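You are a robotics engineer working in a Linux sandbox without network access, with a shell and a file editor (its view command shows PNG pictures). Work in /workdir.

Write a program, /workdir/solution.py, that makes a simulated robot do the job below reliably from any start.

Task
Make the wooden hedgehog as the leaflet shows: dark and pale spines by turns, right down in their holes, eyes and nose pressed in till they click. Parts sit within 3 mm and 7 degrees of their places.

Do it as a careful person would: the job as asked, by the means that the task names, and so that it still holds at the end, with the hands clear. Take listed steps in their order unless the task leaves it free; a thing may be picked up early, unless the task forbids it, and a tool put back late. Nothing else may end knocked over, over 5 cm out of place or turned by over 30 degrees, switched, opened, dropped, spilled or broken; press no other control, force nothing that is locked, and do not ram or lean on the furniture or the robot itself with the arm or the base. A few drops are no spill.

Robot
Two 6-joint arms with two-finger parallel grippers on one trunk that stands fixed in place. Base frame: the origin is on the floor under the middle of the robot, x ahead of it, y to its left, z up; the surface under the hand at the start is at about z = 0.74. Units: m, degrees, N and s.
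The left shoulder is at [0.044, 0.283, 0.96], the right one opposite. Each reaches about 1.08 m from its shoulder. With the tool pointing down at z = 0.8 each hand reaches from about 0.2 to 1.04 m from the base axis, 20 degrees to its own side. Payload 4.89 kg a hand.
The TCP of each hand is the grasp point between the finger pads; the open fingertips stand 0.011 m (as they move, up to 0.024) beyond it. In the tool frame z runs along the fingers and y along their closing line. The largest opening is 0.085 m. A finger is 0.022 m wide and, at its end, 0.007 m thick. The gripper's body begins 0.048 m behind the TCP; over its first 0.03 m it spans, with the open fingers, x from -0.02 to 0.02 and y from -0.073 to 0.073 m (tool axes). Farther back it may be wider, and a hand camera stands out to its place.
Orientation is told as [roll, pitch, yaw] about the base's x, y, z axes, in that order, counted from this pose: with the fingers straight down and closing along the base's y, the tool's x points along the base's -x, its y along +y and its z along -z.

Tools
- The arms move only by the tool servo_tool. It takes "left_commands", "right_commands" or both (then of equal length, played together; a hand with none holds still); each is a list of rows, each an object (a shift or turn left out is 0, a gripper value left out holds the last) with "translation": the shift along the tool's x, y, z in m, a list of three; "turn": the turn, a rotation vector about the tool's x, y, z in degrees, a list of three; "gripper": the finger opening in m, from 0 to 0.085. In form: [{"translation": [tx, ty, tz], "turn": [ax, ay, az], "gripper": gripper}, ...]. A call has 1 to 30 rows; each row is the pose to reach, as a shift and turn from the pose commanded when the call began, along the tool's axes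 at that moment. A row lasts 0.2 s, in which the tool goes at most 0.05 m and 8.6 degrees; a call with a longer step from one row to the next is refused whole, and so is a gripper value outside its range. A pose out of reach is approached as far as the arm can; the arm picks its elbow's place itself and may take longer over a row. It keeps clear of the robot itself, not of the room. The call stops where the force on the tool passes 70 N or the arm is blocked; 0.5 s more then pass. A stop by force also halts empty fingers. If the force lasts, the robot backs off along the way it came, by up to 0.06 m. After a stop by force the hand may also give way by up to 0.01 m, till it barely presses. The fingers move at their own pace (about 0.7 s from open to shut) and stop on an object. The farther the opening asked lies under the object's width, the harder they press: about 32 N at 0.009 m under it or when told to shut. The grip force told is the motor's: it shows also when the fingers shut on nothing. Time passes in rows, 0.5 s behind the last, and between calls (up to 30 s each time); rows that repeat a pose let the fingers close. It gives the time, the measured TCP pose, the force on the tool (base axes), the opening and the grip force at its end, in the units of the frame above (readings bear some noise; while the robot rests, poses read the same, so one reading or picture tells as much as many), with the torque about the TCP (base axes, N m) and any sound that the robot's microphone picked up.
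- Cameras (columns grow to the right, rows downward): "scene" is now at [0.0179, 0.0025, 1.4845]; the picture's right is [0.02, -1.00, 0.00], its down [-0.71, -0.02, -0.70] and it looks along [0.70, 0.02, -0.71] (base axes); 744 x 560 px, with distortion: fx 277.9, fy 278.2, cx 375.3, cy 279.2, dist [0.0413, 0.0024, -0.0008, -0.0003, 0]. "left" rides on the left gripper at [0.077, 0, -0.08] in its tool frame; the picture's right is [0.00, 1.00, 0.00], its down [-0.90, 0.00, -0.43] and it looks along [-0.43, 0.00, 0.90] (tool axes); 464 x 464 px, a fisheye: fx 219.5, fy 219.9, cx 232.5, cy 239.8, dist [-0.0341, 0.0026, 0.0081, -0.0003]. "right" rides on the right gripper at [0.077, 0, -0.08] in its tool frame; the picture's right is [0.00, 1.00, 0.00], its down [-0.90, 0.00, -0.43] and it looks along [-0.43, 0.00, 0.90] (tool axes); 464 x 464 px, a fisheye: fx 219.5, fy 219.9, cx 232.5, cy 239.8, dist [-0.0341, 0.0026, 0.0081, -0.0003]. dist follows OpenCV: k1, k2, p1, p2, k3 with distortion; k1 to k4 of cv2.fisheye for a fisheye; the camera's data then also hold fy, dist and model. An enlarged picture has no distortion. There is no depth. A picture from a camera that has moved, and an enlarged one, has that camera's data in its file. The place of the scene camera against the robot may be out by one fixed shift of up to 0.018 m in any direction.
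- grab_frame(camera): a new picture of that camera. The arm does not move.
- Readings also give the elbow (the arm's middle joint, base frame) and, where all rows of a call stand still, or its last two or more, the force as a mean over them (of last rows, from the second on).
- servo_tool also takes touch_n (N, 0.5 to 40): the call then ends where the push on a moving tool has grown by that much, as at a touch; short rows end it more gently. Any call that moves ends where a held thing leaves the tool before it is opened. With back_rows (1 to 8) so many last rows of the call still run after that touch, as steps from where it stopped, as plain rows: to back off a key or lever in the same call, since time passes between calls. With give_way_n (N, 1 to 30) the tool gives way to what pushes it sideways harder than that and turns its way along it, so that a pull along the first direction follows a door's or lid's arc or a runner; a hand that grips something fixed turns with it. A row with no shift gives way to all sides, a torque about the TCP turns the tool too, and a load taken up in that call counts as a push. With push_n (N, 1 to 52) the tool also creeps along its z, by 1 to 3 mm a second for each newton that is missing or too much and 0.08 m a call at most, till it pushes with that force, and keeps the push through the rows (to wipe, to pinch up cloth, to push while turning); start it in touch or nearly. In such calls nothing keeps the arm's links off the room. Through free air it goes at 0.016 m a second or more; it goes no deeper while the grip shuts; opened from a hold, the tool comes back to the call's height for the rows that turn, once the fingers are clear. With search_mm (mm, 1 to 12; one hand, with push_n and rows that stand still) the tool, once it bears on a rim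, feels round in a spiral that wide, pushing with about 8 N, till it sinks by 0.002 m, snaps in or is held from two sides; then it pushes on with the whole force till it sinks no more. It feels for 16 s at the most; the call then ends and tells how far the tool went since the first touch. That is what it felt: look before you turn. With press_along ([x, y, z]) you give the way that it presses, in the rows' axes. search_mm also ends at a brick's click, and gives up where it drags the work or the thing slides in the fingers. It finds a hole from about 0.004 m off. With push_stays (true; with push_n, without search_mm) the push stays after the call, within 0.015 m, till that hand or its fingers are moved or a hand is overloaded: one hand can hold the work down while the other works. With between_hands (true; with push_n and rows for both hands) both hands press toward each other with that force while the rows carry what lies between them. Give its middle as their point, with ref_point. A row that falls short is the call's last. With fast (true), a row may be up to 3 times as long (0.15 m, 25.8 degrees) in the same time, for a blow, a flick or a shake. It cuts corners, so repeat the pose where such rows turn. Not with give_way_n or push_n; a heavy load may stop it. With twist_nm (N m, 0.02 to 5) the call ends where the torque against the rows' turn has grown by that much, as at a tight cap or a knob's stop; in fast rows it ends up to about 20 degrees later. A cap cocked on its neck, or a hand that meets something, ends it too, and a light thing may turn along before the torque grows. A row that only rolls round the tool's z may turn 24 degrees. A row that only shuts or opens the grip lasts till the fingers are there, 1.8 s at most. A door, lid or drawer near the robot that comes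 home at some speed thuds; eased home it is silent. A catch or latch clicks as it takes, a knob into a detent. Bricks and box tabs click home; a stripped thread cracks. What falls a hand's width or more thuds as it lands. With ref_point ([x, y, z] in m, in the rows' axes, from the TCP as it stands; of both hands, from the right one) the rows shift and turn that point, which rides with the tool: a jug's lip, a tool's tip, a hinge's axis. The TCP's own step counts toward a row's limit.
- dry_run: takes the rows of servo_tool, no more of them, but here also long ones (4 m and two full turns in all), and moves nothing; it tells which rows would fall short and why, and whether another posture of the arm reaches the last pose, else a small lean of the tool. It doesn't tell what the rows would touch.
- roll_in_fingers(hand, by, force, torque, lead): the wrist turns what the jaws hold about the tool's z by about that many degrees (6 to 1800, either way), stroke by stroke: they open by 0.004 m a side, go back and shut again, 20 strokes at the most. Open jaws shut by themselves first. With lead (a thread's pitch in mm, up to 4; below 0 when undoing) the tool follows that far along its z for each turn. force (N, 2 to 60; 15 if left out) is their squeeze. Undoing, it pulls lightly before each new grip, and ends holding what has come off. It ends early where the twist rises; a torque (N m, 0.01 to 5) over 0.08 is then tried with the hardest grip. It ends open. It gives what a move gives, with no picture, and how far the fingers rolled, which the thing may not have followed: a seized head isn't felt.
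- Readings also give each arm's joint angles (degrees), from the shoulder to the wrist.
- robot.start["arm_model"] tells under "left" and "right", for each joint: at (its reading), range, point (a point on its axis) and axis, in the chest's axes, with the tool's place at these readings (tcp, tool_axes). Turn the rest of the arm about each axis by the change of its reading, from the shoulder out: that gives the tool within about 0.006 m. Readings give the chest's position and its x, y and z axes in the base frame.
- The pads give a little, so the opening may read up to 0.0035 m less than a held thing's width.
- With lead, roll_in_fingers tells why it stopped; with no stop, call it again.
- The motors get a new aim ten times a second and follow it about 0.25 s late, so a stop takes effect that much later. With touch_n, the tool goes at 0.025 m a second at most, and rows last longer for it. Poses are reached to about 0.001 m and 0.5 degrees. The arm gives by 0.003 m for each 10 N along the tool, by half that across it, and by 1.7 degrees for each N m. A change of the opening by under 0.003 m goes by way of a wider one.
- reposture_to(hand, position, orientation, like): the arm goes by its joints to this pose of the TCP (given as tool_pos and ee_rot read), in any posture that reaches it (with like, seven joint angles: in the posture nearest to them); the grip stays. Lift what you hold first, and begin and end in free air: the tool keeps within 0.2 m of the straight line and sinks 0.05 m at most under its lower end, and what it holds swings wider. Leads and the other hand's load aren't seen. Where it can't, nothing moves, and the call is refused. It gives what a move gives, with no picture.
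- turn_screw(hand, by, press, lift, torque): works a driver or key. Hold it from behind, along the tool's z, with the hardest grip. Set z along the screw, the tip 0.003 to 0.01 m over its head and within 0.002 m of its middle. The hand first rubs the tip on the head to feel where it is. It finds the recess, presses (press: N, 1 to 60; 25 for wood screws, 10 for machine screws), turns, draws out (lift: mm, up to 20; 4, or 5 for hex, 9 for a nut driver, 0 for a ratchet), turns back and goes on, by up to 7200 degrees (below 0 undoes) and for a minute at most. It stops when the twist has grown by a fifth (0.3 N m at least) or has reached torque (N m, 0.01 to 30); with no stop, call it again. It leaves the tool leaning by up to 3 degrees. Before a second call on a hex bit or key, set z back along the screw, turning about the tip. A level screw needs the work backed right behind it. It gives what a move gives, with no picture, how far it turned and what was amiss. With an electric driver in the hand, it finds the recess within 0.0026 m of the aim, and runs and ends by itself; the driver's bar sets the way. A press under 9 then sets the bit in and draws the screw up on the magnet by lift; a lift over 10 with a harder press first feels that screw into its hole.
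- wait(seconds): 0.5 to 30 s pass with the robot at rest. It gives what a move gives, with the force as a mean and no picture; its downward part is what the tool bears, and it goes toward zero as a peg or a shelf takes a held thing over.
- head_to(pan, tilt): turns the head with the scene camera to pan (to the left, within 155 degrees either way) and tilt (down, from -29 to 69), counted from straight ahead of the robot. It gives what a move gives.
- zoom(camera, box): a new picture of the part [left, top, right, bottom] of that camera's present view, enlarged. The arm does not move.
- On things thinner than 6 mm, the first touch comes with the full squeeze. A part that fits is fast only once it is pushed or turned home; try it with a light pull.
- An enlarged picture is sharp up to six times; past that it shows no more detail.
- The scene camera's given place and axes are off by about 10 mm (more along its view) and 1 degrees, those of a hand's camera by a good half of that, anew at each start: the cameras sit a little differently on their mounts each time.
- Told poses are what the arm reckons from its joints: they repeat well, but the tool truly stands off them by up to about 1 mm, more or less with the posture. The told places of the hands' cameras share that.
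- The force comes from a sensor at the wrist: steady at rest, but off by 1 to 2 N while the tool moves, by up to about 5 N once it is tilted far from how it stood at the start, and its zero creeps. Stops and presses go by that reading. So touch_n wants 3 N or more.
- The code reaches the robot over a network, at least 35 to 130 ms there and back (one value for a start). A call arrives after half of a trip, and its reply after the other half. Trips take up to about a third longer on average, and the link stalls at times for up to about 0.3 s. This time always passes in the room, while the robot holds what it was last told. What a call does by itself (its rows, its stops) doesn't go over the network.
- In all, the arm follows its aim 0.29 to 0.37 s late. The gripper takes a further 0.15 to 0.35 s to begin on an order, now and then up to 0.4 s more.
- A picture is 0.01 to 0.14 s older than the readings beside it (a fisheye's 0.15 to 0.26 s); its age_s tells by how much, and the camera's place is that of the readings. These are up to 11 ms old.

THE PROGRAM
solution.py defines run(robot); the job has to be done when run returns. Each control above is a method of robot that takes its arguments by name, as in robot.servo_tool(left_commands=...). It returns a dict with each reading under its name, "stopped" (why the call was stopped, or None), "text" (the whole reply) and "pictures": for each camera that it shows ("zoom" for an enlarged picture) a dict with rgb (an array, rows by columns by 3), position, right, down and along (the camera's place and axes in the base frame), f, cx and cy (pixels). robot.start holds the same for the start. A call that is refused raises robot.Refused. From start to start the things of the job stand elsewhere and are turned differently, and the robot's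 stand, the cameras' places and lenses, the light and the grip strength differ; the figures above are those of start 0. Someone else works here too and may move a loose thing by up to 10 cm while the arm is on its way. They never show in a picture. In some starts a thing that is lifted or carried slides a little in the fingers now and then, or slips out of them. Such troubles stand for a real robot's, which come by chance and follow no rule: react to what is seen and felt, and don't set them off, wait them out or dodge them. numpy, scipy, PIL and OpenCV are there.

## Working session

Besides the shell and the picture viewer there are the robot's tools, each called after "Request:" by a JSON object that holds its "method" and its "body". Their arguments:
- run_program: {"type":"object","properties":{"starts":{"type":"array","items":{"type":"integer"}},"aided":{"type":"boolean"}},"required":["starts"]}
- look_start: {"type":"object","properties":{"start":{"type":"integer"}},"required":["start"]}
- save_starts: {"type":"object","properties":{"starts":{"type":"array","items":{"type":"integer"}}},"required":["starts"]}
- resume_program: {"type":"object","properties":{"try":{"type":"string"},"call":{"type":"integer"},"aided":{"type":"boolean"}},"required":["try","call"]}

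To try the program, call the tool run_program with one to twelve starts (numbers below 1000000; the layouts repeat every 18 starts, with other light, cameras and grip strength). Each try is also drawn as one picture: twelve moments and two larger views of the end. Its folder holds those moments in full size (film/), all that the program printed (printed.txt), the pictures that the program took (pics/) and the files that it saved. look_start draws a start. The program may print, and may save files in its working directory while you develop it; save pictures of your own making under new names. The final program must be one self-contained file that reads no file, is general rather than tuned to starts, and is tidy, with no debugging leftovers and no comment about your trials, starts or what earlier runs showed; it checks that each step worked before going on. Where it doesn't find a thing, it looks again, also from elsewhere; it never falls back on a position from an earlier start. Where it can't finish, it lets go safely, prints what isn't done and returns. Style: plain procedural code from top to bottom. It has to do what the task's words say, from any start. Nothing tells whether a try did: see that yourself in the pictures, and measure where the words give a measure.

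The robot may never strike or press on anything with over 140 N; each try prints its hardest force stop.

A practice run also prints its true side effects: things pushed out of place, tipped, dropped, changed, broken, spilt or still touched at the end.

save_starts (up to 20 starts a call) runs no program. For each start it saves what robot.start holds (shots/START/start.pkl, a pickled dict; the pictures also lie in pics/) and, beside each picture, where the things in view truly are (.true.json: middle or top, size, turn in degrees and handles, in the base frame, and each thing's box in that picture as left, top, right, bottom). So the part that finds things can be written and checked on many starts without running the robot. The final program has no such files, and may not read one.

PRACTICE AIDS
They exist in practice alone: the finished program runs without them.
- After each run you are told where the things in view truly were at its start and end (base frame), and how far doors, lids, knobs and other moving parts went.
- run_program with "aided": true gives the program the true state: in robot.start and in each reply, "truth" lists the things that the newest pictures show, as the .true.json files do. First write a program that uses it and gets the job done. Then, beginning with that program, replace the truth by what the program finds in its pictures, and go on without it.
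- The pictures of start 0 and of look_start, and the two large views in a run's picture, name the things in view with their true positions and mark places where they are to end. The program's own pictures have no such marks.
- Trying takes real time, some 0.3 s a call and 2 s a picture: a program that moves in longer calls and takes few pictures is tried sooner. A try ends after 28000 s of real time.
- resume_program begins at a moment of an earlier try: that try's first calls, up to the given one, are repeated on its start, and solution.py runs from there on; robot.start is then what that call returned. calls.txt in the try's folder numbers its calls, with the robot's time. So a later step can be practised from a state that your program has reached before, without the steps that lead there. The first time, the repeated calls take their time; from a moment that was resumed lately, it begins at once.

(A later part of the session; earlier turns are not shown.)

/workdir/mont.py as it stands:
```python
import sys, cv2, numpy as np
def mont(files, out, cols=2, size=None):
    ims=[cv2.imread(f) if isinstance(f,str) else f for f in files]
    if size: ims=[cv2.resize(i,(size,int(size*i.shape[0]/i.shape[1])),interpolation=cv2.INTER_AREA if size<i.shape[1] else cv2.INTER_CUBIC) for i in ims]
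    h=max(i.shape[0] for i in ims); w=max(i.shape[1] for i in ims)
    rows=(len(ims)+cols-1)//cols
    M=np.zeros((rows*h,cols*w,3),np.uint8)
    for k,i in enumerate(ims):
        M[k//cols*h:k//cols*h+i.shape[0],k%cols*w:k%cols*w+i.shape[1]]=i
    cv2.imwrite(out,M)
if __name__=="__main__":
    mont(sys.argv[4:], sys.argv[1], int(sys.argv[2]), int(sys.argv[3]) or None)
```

```bash
cd /workdir && cat src/7_hand.py src/8_body.py src/9_run.py
```

```text
# ---------------------------------------------------------------- handling parts

def forget(part):
    world.parts = [other for other in world.parts if other is not part]
    world.last_seen[part.kind] = middle_of(part)


def still_holds(hand):
    """Whether the fingers still have their part; notes where it was lost, or that a spine slid to its taper."""
    held, radius = world.held[hand], opening_of(hand) / 2
    if held and radius < 1.2:
        world.last_seen[held.kind] = tool_pose(hand)[0]
        world.held[hand] = None
    elif held and held.kind in SPINES and held.axis[2] < -0.8 and radius < 5.4:
        station = np.interp(radius, *SPINE_PROFILE[:4:-1, ::-1].T)
        slide = station + (held.foot[2] - FINGERTIP) / held.axis[2]
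        if slide > 6:
            held.foot -= held.axis * slide
    return world.held[hand] is not None


def second_look(hand, part):
    """A part's place as seen from just above it, or None if it is not there."""
    beyond, radius = (10, 45) if part.kind in SPINES else (0, 20)
    view = take_view(hand, middle_of(part) + part.axis * beyond, radius)
    blockers = blockers_for(hand, skip_part=part)
    if part.kind not in SPINES:
        found, quality = fit_ball([view], part, np.eye(3)[:2] * 1.5, blockers)
    elif is_lying(part):
        found, _, quality = fit_part([view], part, ways_to_move(np.eye(3)[:2] * 1.5, [UP * 2]), 4, blockers)
    else:
        ways = ways_to_move(np.eye(3)[:2] * 0.8, np.eye(3)[:2] * 2.5)
        found, _, quality = fit_part([view], part, ways, 5, blockers, pivot=part.foot + 8 * part.axis)
    return found if quality > 0.45 else None


def pick_up(plan):
    """Takes up the plan's part; tells whether the hand holds it."""
    hand, part, grasp, kind, axes = plan.hand, plan.part, plan.grasp, plan.part.kind, plan.pick.axes
    out = way_out(part)
    reach = axes @ middle_of(grasp)
    hover = 62 if kind in SPINES and not is_lying(part) else 30
    if travel(hand, middle_of(part) - reach + out * hover, axes, opening=plan.pick.opening):
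        return False
    found = second_look(hand, part)
    forget(part)
    if found is None:
        return False
    tcp = middle_of(found) - reach
    if not move(hand, [(tcp + out * (hover - 6), axes), (tcp, axes)], step=5, touch=6):
        set_fingers(hand, 0)
    if not min(grip_width(grasp), 2 * RADIUS[kind]) - 2.5 < opening_of(hand) < grip_width(grasp) + 2:
        set_fingers(hand, plan.pick.opening)
        shift(hand, out * hover, step=15)
        return False
    held = in_tool(found, *tool_pose(hand))
    middle, axis = middle_of(held), held.axis
    middle[1] = middle_of(grasp)[1]
    if kind in SPINES:
        axis[1] = grasp.axis[1]
    world.held[hand] = part_around(kind, middle, axis)
    tcp, axes = aimed_pose(hand)
    move(hand, [(tcp + out * rise, axes) for rise in (3, 9, 18, 30, CLEAR_RISE[kind] + 8)], step=25)
    return still_holds(hand)


def side_views(hand, point):
    """The watching hand's view of a point over the body, set true by how it sees the body."""
    other = OTHER[hand]
    if not is_at(other, watching_pose(other)):
        return []
    middle = placed(world.body, [0, 0, 30])
    reference = take_view(other, middle, 90)
    blot_out(reference, hand)
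    ways = ways_to_move(camera=np.diag([0.5, 0.5, 1, 0.25, 0.25, 0.15]))
    motion, pieces = fit_shape([reference], body_shape(world.body), middle, ways, (6, 2, 1), blockers_for(hand))
    if share_on_edges(pieces) < 0.55:
        return []
    view = take_view(other, point, 30)
    view.nudge = motion[6:]
    blot_out(view, hand)
    return [view]


def look_at_load(hand):
    """Measures how the part lies in the fingers now; tells whether it could be made out.

    Where it does not fit well as it was thought to lie, it is tried slid along and turned."""
    tcp, axes = tool_pose(hand)
    part = in_room(world.held[hand], tcp, axes)
    x, y, z = axes.T
    across = np.cross(y, part.axis)
    if part.kind in SPINES:
        views = [take_view(hand, part.foot + part.axis * SPINE_LENGTH / 2, 42)]
        ways = ways_to_move([x * 1.0, y * 0.5, part.axis * 2.5], [across * 2.5, y * 2.5])
        slips = ([(0, across * tilt) for tilt in (0, -4, 4)] + [(slide, y * 0) for slide in (-6, 6, 13)]
                 + [(0, y * tilt) for tilt in (-7, 7, -14, 14)])
    else:
        views = [take_view(hand, middle_of(part), 18)]
        ways = ways_to_move([x * 0.7, y * 0.5, z * 0.7], [across * 3, y * 4])
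        slips = [(0, y * 0)]
    views += side_views(hand, part.foot)
    blockers = blockers_for(hand, load=False)
    fits = []
    for slide, tilt in slips:
        guess = part_around(part.kind, middle_of(part) + part.axis * slide, turn(tilt) @ part.axis)
        for reach in (4, 3):
            guess, tenon, head = fit_part(views, guess, ways, reach, blockers)
        fits.append((tenon + head - (abs(slide) + length(tilt)) / 150, guess, tenon, head))
        if min(tenon, head) > 0.85:
            break
    _, part, tenon, head = max(fits, key=lambda fit: fit[0])
    made_out = tenon > 0.45 or part.kind in SPINES and head > 0.45
    if made_out:
        world.held[hand] = in_tool(part, tcp, axes)
    return made_out


def track_body(views):
    """Renews the body's pose; tells whether it still lies about as it did."""
    body, quality, _ = fit_body(views, world.body * [1, 1, 0, 1], 2, 0.5)
    if quality > 0.6:
        world.body = body
    return quality > 0.6


def lined_up(hand, foot, axis):
    """The tool pose, nearest to the present one, that gives the held part this foot and axis."""
    axes = aimed_pose(hand)[1]
    axes = swing(axes @ world.held[hand].axis, axis) @ axes
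    return foot - axes @ world.held[hand].foot, axes


def sink(hand, rim, axis, depths):
    """Moves the held part's foot through these depths under a rim; tells whether it struck something."""
    return move(hand, [lined_up(hand, rim - axis * depth, axis) for depth in depths], step=4, touch=14)


def enter(hand, rim, axis, free):
    """Begins the held part into a hole, yielding to the rim's push; gives where the hole was felt, or None."""
    if spare_reach(hand, *lined_up(hand, rim + axis * 12, axis)) < 3:
        return None
    for first in (-12, -4.5, -4.5):
        struck = sink(hand, rim, axis, (first, -3, -1.5, 0, 1.5, 3, ENTRY_DEPTH))
        if not still_holds(hand):
            break
        part, push = in_room(world.held[hand], *tool_pose(hand)), force_on(hand) - free
        arrived = not struck and length(part.foot + axis * ENTRY_DEPTH - rim) < 3
        if arrived and push @ axis < (3.5 if part.kind in SPINES else 2.5):
            return rim
        move(hand, [lined_up(hand, rim + axis * 5, axis)], step=4)
        rim = rim + unit(push - axis * (push @ axis))
    return None


def reach_bottom(hand, rim, axis, depth, free):
    """Lowers the held spine on till it bears; tells whether that was at the hole's bottom."""
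    for beyond in (2.5, 4.5, 6.5):
        if sink(hand, rim, axis, (depth + beyond - 3, depth + beyond)) or (force_on(hand) - free) @ axis > 4:
            return (rim - in_room(world.held[hand], *tool_pose(hand)).foot) @ axis > depth - DEPTH_SLACK
    return False


def draw_out(hand, axis, free):
    """Draws the held part back by light pulls; tells whether it came free.

    A wedged spine lifts the body, which is then set down again."""
    tcp, axes = tool_pose(hand)[0], aimed_pose(hand)[1]
    pulls = [0.0]
    for rise in range(4, 17, 3):
        move(hand, [(tcp + axis * rise, axes)], step=4)
        pulls.append((free - force_on(hand)) @ axis)
        if min(pulls[-2:]) > WEDGED_PULL:
            move(hand, [(tcp - axis * 9, axes)], step=2, touch=6)
            return False
    return True


def lower_into(hand, rim, axis, depth):
    """Lowers a spine down a hole, or a bead's stem into its mouth; tells whether it is to be let go there."""
    free, kind = force_on(hand), world.held[hand].kind
    rim = enter(hand, rim, axis, free)
    if rim is not None and (kind not in SPINES or reach_bottom(hand, rim, axis, depth, free)):
        return True
    return still_holds(hand) and not draw_out(hand, axis, free)


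def let_go(hand, out):
    """Opens the fingers just clear of their part and draws back from it."""
    held = in_room(world.held[hand], *tool_pose(hand))
    set_fingers(hand, opening_for(world.held[hand]))
    world.held[hand] = None
    world.last_seen[held.kind] = middle_of(held)
    tcp, axes = aimed_pose(hand)
    move(hand, [(tcp + out * rise, axes) for rise in (4, 12, 0.8 * CLEAR_RISE[held.kind])], step=20)


def carry_over(hand, place):
    """Brings the held part over a place; gives the tool's pose for putting it there, or None."""
    held = world.held[hand]
    pose = best_pose(hand, held, place, opening_for(held), obstacles())
    if pose.merit < 0:
        return None
    stopped = travel(hand, pose.tcp + way_out(place) * CLEAR_RISE[held.kind], pose.axes)
    return pose if still_holds(hand) and not stopped else None


def stand_up(hand, place):
    """Stands the held spine in a rack's slot, or the held bead on the mat; tells whether it did."""
    depth = SLOT_DEPTH if place.kind in SPINES else 0
    rim = place.foot + UP * depth
    pose = carry_over(hand, place)
    if pose is None:
        return False
    for aside in (0, 2, -2):
        move(hand, [lined_up(hand, rim + UP * 19, UP)], step=20)
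        if not still_holds(hand):
            return False
        look_at_load(hand)
        if not depth:
            move(hand, [lined_up(hand, rim + UP * rise, UP) for rise in (4, 2, 1, 0, -1)], step=4, touch=4)
        if not depth or lower_into(hand, rim + np.cross(pose.axes[:, 1], UP) * aside, UP, depth):
            let_go(hand, UP)
            world.parts.insert(0, place)
            return True
    shift(hand, UP * 60, step=15)
    return False


def lay_down(hand, tcp, axes):
    """Lowers the hand till its part or its fingers touch the mat, and lets go; tells whether it did."""
    travel(hand, tcp + UP * 15, axes)
    if not still_holds(hand):
        return False
    move(hand, [(tcp - UP * (REST_GAP + 0.5), axes)], step=2.5, touch=4)
    let_go(hand, UP)
    return True


def set_aside(hand):
    """Frees the hand of whatever it still holds, standing it up if it can."""
    if still_holds(hand):
        for place in standing_places(world.held[hand].kind)[:2]:
            if stand_up(hand, place) or not still_holds(hand):
                return
        spot = max(free_spots(), key=lambda spot: min(spare_reach(hand, spot + 100 * UP, FINGERS_DOWN), 20))
        load = part_balls(world.held[hand])
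        lay_down(hand, spot + UP * (max((load[:, 2] + load[:, 3]).max(), FINGERTIP + 1) + REST_GAP), FINGERS_DOWN)


def looking_height(hand, rim, axis):
    """The least height over a hole at which no spine hides the held part's foot from the other hand."""
    tcp, axes = tool_pose(OTHER[hand])
    camera = tcp + axes @ world.camera[OTHER[hand]].place
    spines = blockers_for(hand, load=False) + [0, 0, 0, 2]
    for height in range(19, CLEAR_RISE[world.held[hand].kind] - 10, 9):
        if not hidden(camera, (rim + axis * (height + 4))[None], spines)[0]:
            break
    return height


def insert(hand, step):
    """Puts the held part into a step's hole and lets go; tells whether it did."""
    kind = KINDS[step]
    for aside in (0, 0, 1.5, -1.5, 0):
        pose = carry_over(hand, entry_place(step))
        if pose is None:
            return False
        if not track_body([take_view(hand, placed(world.body, [0, 0, 30]), 95)]):
            if not find_body(hand) or not still_holds(hand):
                return False
            continue
        rim, axis = hole_place(step, world.body)
        move(hand, [lined_up(hand, rim + axis * looking_height(hand, rim, axis), axis)], step=20)
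        if not still_holds(hand):
            return False
        if track_body([take_view(hand, rim, 60)]) and look_at_load(hand):
            rim, axis = hole_place(step, world.body)
            if lower_into(hand, rim + np.cross(pose.axes[:, 1], axis) * aside, axis, HOLE_DEPTH[kind]):
                let_go(hand, axis)
                return True
        shift(hand, axis * ((pose.tcp - tool_pose(hand)[0]) @ axis + CLEAR_RISE[kind]), step=15)
        if not still_holds(hand):
            return False
    return False


def standing_out(views, step):
    """How far a step's part stands out of its seat; None if it is not seen in its hole."""
    seat = seated_part(step, world.body)
    blockers = all_blockers(views[0].hand, step)
    across = ring(seat.axis, 4)[:2]
    if seat.kind in SPINES:
        ways = ways_to_move([*across * 0.3, seat.axis * 3], across * 2.5)
        found, _, quality = fit_part(views, seat, ways, 5, blockers, pivot=seat.foot + 8 * seat.axis)
    else:
        found, quality = fit_ball(views, seat, np.array([*across * 0.2, seat.axis * 2.5]), blockers)
    return (found.foot - seat.foot) @ seat.axis if quality > 0.6 else None


def is_in_hole(hand, step):
    """Looks whether a step's part stands in its hole: from where the hand is, then from elsewhere."""
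    middle = middle_of(seated_part(step, world.body))
    for view in chain([take_view(hand, middle, 55)], look_twice(hand, middle, 65)):
        track_body([view])
        if standing_out([view], step) is not None:
            return True
    return False


def press_home(step):
    """Presses on a part with the shut fingertips; tells whether it clicked, or was home already."""
    seat = seated_part(step, world.body)
    things = obstacles(without_step=step)
    bite, along = (0, SPINE_LENGTH - THICKEST_AT[seat.kind]) if seat.kind in SPINES else (-RADIUS[seat.kind], 0)
    choices = [(best_pose(hand, make_grasp(seat.kind, lean, offset, bite, along=along), seat, 0, things), hand,
                lean / 5 + abs(offset) / 5 + 3 * (hand != hand_near(seat.foot)))
               for hand, lean, offset in product(HANDS, (0, 10, 20), (-4, 0, 4))]
    pose, hand, _ = max(choices, key=lambda choice: choice[0].merit - choice[2])
    if pose.merit < 0 or travel(hand, pose.tcp + seat.axis * 22, pose.axes, opening=20):
        return False
    if not track_body([take_view(hand, middle_of(seat), 70)]):
        find_body(hand)
        return False
    tcp = pose.tcp + seated_part(step, world.body).foot - seat.foot
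    set_fingers(hand, 0)
    clicks, free = world.clicks, force_on(hand)
    for first, last in ((8, -5), (-6, -9)):
        move(hand, [(tcp + seat.axis * rise, pose.axes) for rise in range(first, last - 1, -1)], step=5, touch=25)
        if world.clicks > clicks:
            break
    firm = (force_on(hand) - free) @ seat.axis > 10 and (tool_pose(hand)[0] - tcp) @ seat.axis < 0.5
    shift(hand, seat.axis * 35, step=15)
    all_clicked = world.clicks >= sum(KINDS[other] not in SPINES for other in world.filled)
    return world.clicks > clicks or firm and (all_clicked or seat.kind in SPINES)


# ---------------------------------------------------------------- bringing the body within reach
# The body is too wide and smooth for the fingers, so it is led by its nose. It then moves like a
# barrow: along its own length, or round a point under its hind end.

AMPLE_REACH, AMPLE_ROOM = 15.0, 90.0
BEARABLE_SHORTFALL = 30.0  # a leaning grasp makes up for this much
PIVOT = np.array([50.0, 0.0, 0.0])
NOSE_OPENING = 2 * RADIUS["nose"] + PICK_GAP
NOSE_GRIP = 2 * RADIUS["nose"] - 4
STROKES = {"left": (0, 10), "right": (0, -10), "ahead": (-12, 0), "back": (12, 0)}


def reach_for_holes(body):
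    """The least reach that the arms have to spare at the spine holes that are still empty."""
    spare = 100.0
    for kind, rack in world.racks.items():
        hand = hand_for(rack)
        steps = [step for step in range(len(STEPS)) if KINDS[step] == kind and step not in world.filled]
        if steps:
            rims, outs = hole_place(steps, body)
            axes = swing(UP, outs) @ tool_axes(-20 * SIDE[hand])
            spare = min(spare, spare_reach(hand, rims + outs * (40 + CLEAR_RISE[kind]), axes).min())
    return spare


def after_stroke(body, stroke):
    along, about = STROKES[stroke]
    pivot = placed(body, PIVOT + [along, 0, 0])
    return np.r_[pivot - spin(body[3] + about) @ PIVOT, body[3] + about]


def nose_grips():
    """Tool poses that hold the nose from both sides, in the body's axes, each with its room."""
    origin = np.zeros(4)
    nose = middle_of(seated_part(NOSE_STEP, origin))
    choices = grid((0, 180), (-20, -10, 0, 10, 20), (-10, 0, 10), (-6, 6))
    axes = np.array([turn([roll, pitch, 0]) @ tool_axes(yaw) for yaw, pitch, roll, _ in choices])
    tcp = nose - np.array([a @ [offset, 0, FINGERTIP - 4.5] for a, offset in zip(axes, choices[:, 3])])
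    room = clearance(tcp, axes, NOSE_OPENING, body_balls(origin, set(world.filled) - {NOSE_STEP}))
    good = room > min(0.5, room.max() - 0.5)
    return tcp[good], axes[good], room[good]


def grips_at(body, grips):
    return placed(body, grips[0]), spin(body[3]) @ grips[1]


def usable_grips(body, grips, things, margin):
    """For each hand, which of the grips it can take with a margin of reach and room."""
    tcp, axes = grips_at(body, grips)
    usable = np.array([spare_reach(hand, tcp + 25 * UP, axes) > 4 * margin for hand in HANDS])
    return usable & (usable.any() and clearance(tcp, axes, NOSE_OPENING, things, 100) > margin)


def shortfall(body, strays):
    """What a place of the body lacks in reach, in room from the mat's edge and in room from stray parts."""
    outline = placed(body, body_outline())
    gaps = [length(outline - middle_of(part)).min() for part in strays]
    return (max(AMPLE_REACH - reach_for_holes(body), 0) + max(10 - room_on_mat(outline).min(), 0)
            + max(AMPLE_ROOM - min(gaps, default=AMPLE_ROOM), 0))


def plan_drag(grips, strays):
    """The cheapest strokes that bring the body to a place that lacks nothing, or else little."""
    things = surroundings()
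    tall = things[things[:, 2] > 30]
    blocked = np.zeros((len(MAP_XS), len(MAP_YS)), np.uint8)
    for ball in things:
        cv2.circle(blocked, tuple(int(v) for v in np.rint(map_cell(ball))), 1, 1, -1)
    cells = grid(MAP_XS, MAP_YS).reshape(*blocked.shape, 2)
    free = np.minimum(cv2.distanceTransform(1 - blocked, cv2.DIST_L2, 5) * MAP_PITCH, room_on_mat(cells) + 15)
    queue, visited, best = [(0.0, [], 0.0, world.body)], set(), (np.inf, [])
    while queue and len(visited) < 9000 and queue[0][0] / 2 < best[0]:
        cost, strokes, room_before, body = heapq.heappop(queue)
        key = (*np.rint(placed(body, PIVOT)[:2] / 12), round(wrap(body[3] - world.body[3]) / 10), *strokes[-1:])
        room = min(look_up(free, map_cell(placed(body, body_outline()))).min(), 10)
        if key in visited or room < room_before - 0.5:
            continue
        visited.add(key)
        if strokes and not usable_grips(body, grips, tall, 4).any():
            continue
        best = min(best, (shortfall(body, strays) + cost / 2, strokes))
        for stroke in STROKES:
            effort = 1 if strokes[-1:] == [stroke] else 7
            heapq.heappush(queue, (cost + effort, strokes + [stroke], room, after_stroke(body, stroke)))
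    return best[1]


def drag_body(strokes, grips):
    """Leads the body through the first of these strokes, as many as one grip allows; tells whether it did."""
    count = next((index for index, stroke in enumerate(strokes) if stroke != strokes[0]), len(strokes))
    bodies = [world.body]
    for stroke in strokes[:min(count, 4 if strokes[0] == "back" else 10)]:
        bodies.append(after_stroke(bodies[-1], stroke))
    tcp, axes = map(np.array, zip(*(grips_at(body, grips) for body in bodies)))
    usable = [usable_grips(body, grips, surroundings(), 2) for body in bodies]
    choices = []
    for hand, lasting in zip(HANDS, np.cumprod(usable, axis=0).sum(0)):
        merit = (10 * lasting + np.minimum(spare_reach(hand, tcp, axes).min(0), 40) / 20 + np.minimum(grips[2], 2)
                 - angle_between(grips[1][:, :, 2], -UP) / 15 - abs(wrist_yaw(hand, axes)).max(0) / 100)
        choices.append((merit.max(), hand, merit.argmax(), lasting[merit.argmax()]))
    _, hand, grip, lasting = max(choices)
    if lasting < 2 or travel(hand, tcp[0, grip] + 28 * UP, axes[0, grip], opening=NOSE_OPENING):
        return False
    body, quality, _ = fit_body([take_view(hand, placed(world.body, [-30, 0, 30]), 70)], world.body, 2)
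    if quality < 0.45:
        return False
    place, aim = (poses[grip] for poses in grips_at(body * [1, 1, 0, 1], grips))
    if not move(hand, [(place + 20 * UP, aim), (place, aim)], step=4, touch=6):
        set_fingers(hand, NOSE_GRIP)
    gripped = abs(opening_of(hand) - 2 * RADIUS["nose"]) < 2
    if gripped:
        move(hand, list(zip(tcp[1:lasting, grip] + place - tcp[0, grip], axes[1:lasting, grip])), step=5, touch=12)
    set_fingers(hand, NOSE_OPENING)
    shift(hand, 30 * UP, step=15)
    return gripped


def move_body(strays):
    """Slides and turns the body till the arms can get at its holes and at stray parts, looking after each stroke."""
    outcomes = []
    while (NOSE_STEP in world.filled and shortfall(world.body, strays) > BEARABLE_SHORTFALL
           and len(outcomes) < 14 and outcomes[-2:] != [False, False]):
        grips = nose_grips()
        strokes = plan_drag(grips, strays)
        if not strokes:
            break
        outcomes.append(drag_body(strokes, grips))
        find_body(hand_near(world.body[:3]))
    if outcomes and not press_home(NOSE_STEP):
        world.not_home.add(NOSE_STEP)


# ---------------------------------------------------------------- the job

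def carry_out(plan, step, entry):
    """Makes one planned move; tells whether the part got to where it should."""
    if not pick_up(plan):
        return False
    if plan.target is entry:
        done = insert(plan.hand, step) and is_in_hole(plan.hand, step)
    elif is_lying(plan.target):
        done = lay_down(plan.hand, plan.put.tcp, plan.put.axes)
    else:
        done = stand_up(plan.hand, plan.target)
    set_aside(plan.hand)
    return done


def fill_hole(step):
    """Gets a step's part into its hole, whatever befalls it on the way; tells whether it is in."""
    kind = KINDS[step]
    world.setbacks = 0
    for moves in range(8):
        find_missing(kind)
        entry = entry_place(step)
        stock = [part for part in world.parts if part.kind == kind]
        if stock and length(middle_of(stock[0]) - middle_of(entry)) < 5:
            forget(stock[0])
            return True
        plan = plan_toward(stock, entry, choosy=moves < 5)
        if plan is None:
            strays = list(filter(is_lying, stock))
            move_body(strays)
            for part in strays:
                forget(part)
            return False
        if not carry_out(plan, step, entry):
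            world.setbacks += 1
        elif plan.target is entry:
            return True
    return False


def open_steps():
    return [step for step in range(len(STEPS)) if step not in world.filled or step in world.not_home]


def reopen_if_gone(step):
    if not is_in_hole(hand_near(world.body[:3]), step):
        world.filled.remove(step)
        world.not_home.discard(step)


def take_step(step):
    """Fills a step's hole if it is empty, and presses its part home if that is due."""
    if step not in world.filled and fill_hole(step):
        world.filled.append(step)
        seat = seated_part(step, world.body)
        if seat.kind not in SPINES or (world.last_seen[seat.kind] - middle_of(seat)) @ seat.axis > DEPTH_SLACK:
            world.not_home.add(step)
    if step in world.not_home:
        if press_home(step):
            world.not_home.remove(step)
        else:
            reopen_if_gone(step)


def build():
    """Takes the leaflet's steps that are still open, in their order, each up to three times."""
    tried = []
    while steps := [step for step in open_steps() if tried.count(step) < 3]:
        tried.append(steps[0])
        take_step(steps[0])
        if steps[0] == NOSE_STEP and NOSE_STEP not in open_steps():
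            move_body([])


def check_work():
    """Looks at the hedgehog from all round, and opens again the steps whose parts are gone or stand out."""
    hand = hand_near(world.body[:3])
    find_body(hand)
    views = [look_at(hand, placed(world.body, [0, 0, 55]), 115, 260, yaw, pitch) for yaw, pitch in CHECKING_VIEWS]
    track_body(views)
    for step in list(world.filled):
        excess = standing_out(views, step)
        if excess is None:
            reopen_if_gone(step)
        elif excess > 2:
            world.not_home.add(step)


def begin(robot):
    world.robot, world.reading = robot, robot.start
    world.chance = np.random.default_rng(0)
    world.origin = {hand: UP * TABLE_HEIGHT for hand in HANDS}  # the mat's height, as each arm reckons it
    world.camera = {hand: read_mount(hand) for hand in HANDS}
    world.calibrated = set()
    world.held = dict.fromkeys(HANDS)  # each hand's grasp
    world.body = None  # x, y, z, yaw
    world.racks = {}  # their poses, by the kind of spine
    world.clutter = np.zeros((0, 4))  # things that are no part of the job, as balls
    world.foreign = world.mat_from = world.mat_to = None  # their map, and the mat's bounds
    world.parts = []  # the loose parts whose places are known
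    world.last_seen = {}  # where to begin the search for a missing part of each kind
    world.given_up = []  # the kinds of the parts that could not be found
    world.filled = []  # the steps whose parts are in their holes
    world.not_home = set()  # those of them that still have to be pressed
    world.clicks = 0
    world.setbacks = 0
    world.aim = {hand: SimpleNamespace() for hand in HANDS}
    for hand in HANDS:
        note_aim(hand, *tool_pose(hand), 1)


def make_hedgehog():
    """Builds, checks the work, and mends what the check finds."""
    for _ in range(3):
        world.given_up.clear()
        build()
        check_work()
        if not open_steps():
            return


def report():
    faults = [f"part {step + 1} ({KINDS[step]}) is not " + ("pressed home" if step in world.filled else "in its hole")
              for step in open_steps()]
    print("Not done: " + "; ".join(faults) if faults else "The hedgehog is built.")


def run(robot):
    begin(robot)
    try:
        if survey():
            make_hedgehog()
        else:
            print("The body and the two racks could not be found.")
    except Exception as trouble:
        print(f"The work had to stop: {trouble!r}")
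    for hand in HANDS:
        set_aside(hand)
    for hand in HANDS:
        wait_at(hand, parking_pose(hand))
    report()
```

```bash
cd /workdir && cat dev/off.py dev/ed.py dev/log.py; cat /tmp/drop.py; cat dev/b2.sh
```

```text
import time,sys,pickle,glob,os
sys.path.insert(0,'/workdir')
from mont import mont
for f in sorted(glob.glob('/workdir/src/[0-9]*.py')): exec(compile(open(f).read(),f,'exec'))
np.set_printoptions(precision=2,suppress=True,linewidth=200)
def reset():
    world.origin={h:UP*740 for h in HANDS}; world.camera={h:SimpleNamespace(error=np.zeros(6),mat_colour=np.log([118,144,126])) for h in HANDS}
    world.filled=[];world.parts=[];world.racks={};world.held={h:None for h in HANDS};world.clutter=np.zeros((0,4))
reset(); world.chance=np.random.default_rng(0); world.setbacks=0
def oldview(z):
    world.reading=z['read']; return make_view(z['hand'],z)
def draw(view,shape,col=(0,255,255),im=None,k=1):
    if im is None: im=cv2.resize((view.rgb[:,:,::-1]*(0.6+0.4*view.clear[...,None])).astype(np.uint8),None,fx=k,fy=k,interpolation=cv2.INTER_CUBIC)
    for cloud,_ in shape:
        p,n=contour(project(view,cloud),cloud,5)
        for u in project(view,p): cv2.circle(im,tuple(int(v*16) for v in (u+.5)*k-.5),10,col,-1,cv2.LINE_AA,4)
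    return im
_cache={}
def runlog(run):
    if run not in _cache:
        if len(_cache)>1: _cache.clear()
        _cache[run]=pickle.load(open(sorted(glob.glob('/workdir/runs/%s*/log.pkl'%run))[0],'rb'))
    return _cache[run]
def view(run,i):
    import copy
    z=runlog(run)[i]; world.__dict__.update(copy.deepcopy(z['state']))
    for c in world.camera.values(): c.__dict__.setdefault('mat_colour',np.log([118,144,126]))
    v=make_view(z['hand'],z['picture'],z.get('target'))
    if v.target is None: v.target=view_middle(v)
    if isinstance(world.racks,list): world.racks=dict(zip(SPINES,world.racks))
    v.id=i; v.truth=z['truth']; return v
def tr(v,name):
    return [np.r_[np.array(t['centre'])*1000-[0,0,740],t.get('yaw',0),t.get('tilt',0)] for t in v.truth or [] if name in t['name']]
def crop(v,p,r,shape=(),size=300):
    c=project(v,p); h=r*pixels_per_mm(v,p); k=size/2/h
    M=np.array([[k,0,size/2-k*c[0]],[0,k,size/2-k*c[1]]])
    im=cv2.warpAffine(v.rgb[:,:,::-1].astype(np.uint8),M,(size,size),flags=cv2.INTER_CUBIC)
    for cloud,_ in shape:
        q,n=contour(project(v,cloud),cloud,5)
        for u in project(v,q): cv2.circle(im,tuple(int(x*16) for x in M@np.r_[u,1]),8,(0,255,255),-1,cv2.LINE_AA,4)
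    return im
import glob
def sub(old,new,count=1):
    hits=[f for f in glob.glob('/workdir/src/*.py')+['/workdir/dev/log.py'] if old in open(f).read()]
    assert len(hits)==1 and (count==0 or open(hits[0]).read().count(old)==count),(hits,old[:80])
    s=open(hits[0]).read(); open(hits[0],'w').write(s.replace(old,new))
def func(name,new):
    import re
    hits=[f for f in glob.glob('/workdir/src/*.py') if '\ndef %s('%name in '\n'+open(f).read()]
    assert len(hits)==1,(hits,name)
    s='\n'+open(hits[0]).read(); a=s.index('\ndef %s('%name)+1; b=s.find('\n\n\n',a); b=len(s) if b<0 else b+3
    open(hits[0],'w').write((s[:a]+(new.strip('\n')+'\n\n\n' if new.strip() else '')+s[b:])[1:])

# ======== development logging ========
import pickle, time, traceback, copy, inspect as _insp
np.set_printoptions(precision=1, suppress=True, linewidth=200)
DEV = SimpleNamespace(views=[], truth=None, t0=time.time(), n=0, depth=0)

def _f(v):
    if isinstance(v, SimpleNamespace):
        if hasattr(v, "rgb"): return "v%d" % v.id
        if hasattr(v, "put"): return "%s %s -> %s g%s %s m%.1f" % (v.hand, _f(v.part), _f(v.target), _f(v.grasp), _f(v.pick.axes), v.merit)
        if hasattr(v, "foot"): return "%s%s%s" % (v.kind, _f(middle_of(v)), _f(np.degrees(np.arcsin(v.axis[:2]))))
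        return "{" + " ".join("%s=%s" % (k, _f(x)) for k, x in v.__dict__.items()) + "}"
    if isinstance(v, np.ndarray):
        if v.shape == (3, 3): return "R" + _f(Rotation.from_matrix(v @ FINGERS_DOWN).as_euler("xyz", degrees=True))
        return "[" + " ".join("%.1f" % x for x in v) + "]" if v.ndim == 1 and v.size < 13 else "."
    if isinstance(v, (float, np.floating)): return "%.2f" % v
    if isinstance(v, (list, tuple)): return "(" + ",".join(_f(x) for x in v[:8]) + ")"
    return str(v)[:70]

def say(*a):
    with open("log.txt", "a") as f:
        print("%4.0f" % world.reading["time"], " " * DEV.depth, *[x if isinstance(x, str) else _f(x) for x in a], file=f)

def _trace(name, enter=False):
    if name not in globals(): return
    fn = globals()[name]
    def w(*a, **k):
        if enter: say(">" + name, *a)
        DEV.depth += 1
        try: r = fn(*a, **k)
        finally: DEV.depth -= 1
        say(name, *(() if enter else a), "->", r)
        return r
    globals()[name] = w

def _truth(name, near=None):
    T = [t for t in DEV.truth or [] if name in t["name"]]
    out = [np.r_[np.array(t["centre"]) * 1000 - [0, 0, 740], t.get("yaw", 0), t.get("tilt", 0)] for t in T]
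    return out if near is None or not out else min(out, key=lambda o: length(o[:3] - near))

_make_view = make_view
def make_view(hand, picture, target):
    v = _make_view(hand, picture, target)
    v.id = len(DEV.views)
    state = copy.deepcopy({k: x for k, x in world.__dict__.items() if k not in ("robot", "reading", "camera", "clutter", "chance")})
    state["clutter"] = world.clutter
    state["reading"] = {k: x for k, x in world.reading.items() if k not in ("pictures", "arm_model", "truth")}
    state["camera"] = {h: SimpleNamespace(error=c.error.copy(), mat_colour=c.mat_colour, place=c.place, axes=c.axes) for h, c in world.camera.items()}
    DEV.views.append(dict(hand=hand, target=target, picture=dict(picture), state=state, truth=DEV.truth, dots=[], tag=[f.function for f in _insp.stack()[2:7] if f.function not in ("w", "look_at")][0]))
    return v

_fit_shape = fit_shape
def fit_shape(views, shape, pivot, ways, reaches, blockers, solid=False):
    m, p = _fit_shape(views, shape, pivot, ways, reaches, blockers, solid)
    for v in views:
        dots = []
        for cloud, _ in shape:
            c = moved(cloud, pivot, m)
            dots.append(project(v, contour(project(v, c, m[6:]), c, 6)[0], m[6:]))
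        DEV.views[v.id]["dots"].append((np.concatenate(dots).astype(np.float32), share_on_edges(p), pivot))
    return m, p

_NAMES = {"dark": "walnut", "pale": "maple", "eye": "eye", "nose": "nose"}
def _fit_logged(fn):
    def w(views, part, *a, **k):
        r = fn(views, part, *a, **k)
        if _insp.stack()[1].function not in ("<genexpr>", "<listcomp>"):
            c = r[0].foot + r[0].axis * {"eye": 10, "nose": 12.5}.get(part.kind, 38.25)
            t = _truth(_NAMES[part.kind], c)
            say(fn.__name__, views, r, "by", r[0].foot - part.foot, *(("ERR", c - t[:3], "tilt %.0f/%.0f" % (angle_between(r[0].axis, UP), t[4])) if len(t) else ()))
        return r
    return w
fit_part, fit_ball = _fit_logged(fit_part), _fit_logged(fit_ball)

_fit_body = fit_body
def fit_body(views, *a, **k):
    r = _fit_body(views, *a, **k)
    say("fit_body", views, "->", r[:2], *_truth("body"))
    return r

_move = move
def move(hand, stops, **k):
    r = _move(hand, stops, **k)
    p, R = tool_pose(hand)
    e, a = p - stops[-1][0], length(turn_vector(R.T @ stops[-1][1]))
    extra = [l for l in world.reading["text"].split("\n") if "reach" in l or "heard" in l]
    if r or k.get("touch") or length(e) > 2.5 or extra or DEV.verbose:
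        say("move", hand, p, R, "off", e, a, "F", np.array(world.reading[hand + "_ft_force"]), "w", opening_of(hand), (r or "")[:60], " ".join(extra)[:100])
    return r
DEV.verbose = False

_set_fingers = set_fingers
def set_fingers(hand, opening):
    _set_fingers(hand, opening)
    say("fingers", opening, "->", opening_of(hand), "F", np.array(world.reading[hand + "_ft_force"]), world.reading[hand + "_grasp_force"], " ".join(l for l in world.reading["text"].split("\n") if "heard" in l))

for _n in "calibrate find_rack inspect_bead inspect_spine pick_up insert press_home drag_body fill_hole check_work stand_up lay_down".split(): _trace(_n, True)
for _n in "draw_out reach_bottom feel_crown find_body plan_drag look_at_load search_spine is_in_hole standing_out".split(): _trace(_n)

_servo = servo
DEV.drop, DEV.rng = 0.0, None
def servo(hand, rows, **options):
    if DEV.rng is None: DEV.rng = np.random.default_rng(int(world.robot.start["pictures"]["left"]["rgb"].sum()) + DEV.seed)
    if world.held[hand] and not options and len(rows) > 3 and DEV.rng.random() < DEV.drop * len(rows) / 25:
        k = DEV.rng.integers(len(rows) - 2); w = opening_of(hand)
        _servo(hand, [dict(r, gripper=min(w + 9, 85) / 1000) if i >= k else r for i, r in enumerate(rows[:k + 3])])
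        _servo(hand, [{"gripper": 0}])
        say("INJECTED DROP")
        return "the held thing left the tool"
    return _servo(hand, rows, **options)
DEV.seed = 0

class _Spy:
    def __init__(self, robot): self._r = robot
    def __getattr__(self, n):
        f = getattr(self._r, n)
        if n != "zoom": return f
        def z(**k):
            r = f(**k); DEV.truth = r.get("truth"); return r
        return z

def _tb(fn):
    def w():
        try: return fn()
        except Exception:
            print(traceback.format_exc()); raise
    return w
survey, make_hedgehog = _tb(survey), _tb(make_hedgehog)
_run = run
def run(robot):
    try:
        _run(_Spy(robot))
    except Exception:
        print(traceback.format_exc())
    pickle.dump(DEV.views, open("log.pkl", "wb"))
    say("cams", *[world.camera[h].error for h in HANDS], *world.origin.values())
    print("END filled", len(world.filled), "views", len(DEV.views), "robot %.0fs real %.0fs" % (world.reading["time"], time.time() - DEV.t0))
DEV.drop = 0.15
#!/bin/sh
# very brief log
for r in "$@"; do echo "== $r"; /workdir/dev/brief.sh $r 110 | grep -v -E "search_spine|check_work|feel_crown|cams|>lay|>stand" | sed -E 's/\(\.,\.,\.\)//; s/ +/ /g' | uniq -f1 -c | sed -E 's/^ +//'; done
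```

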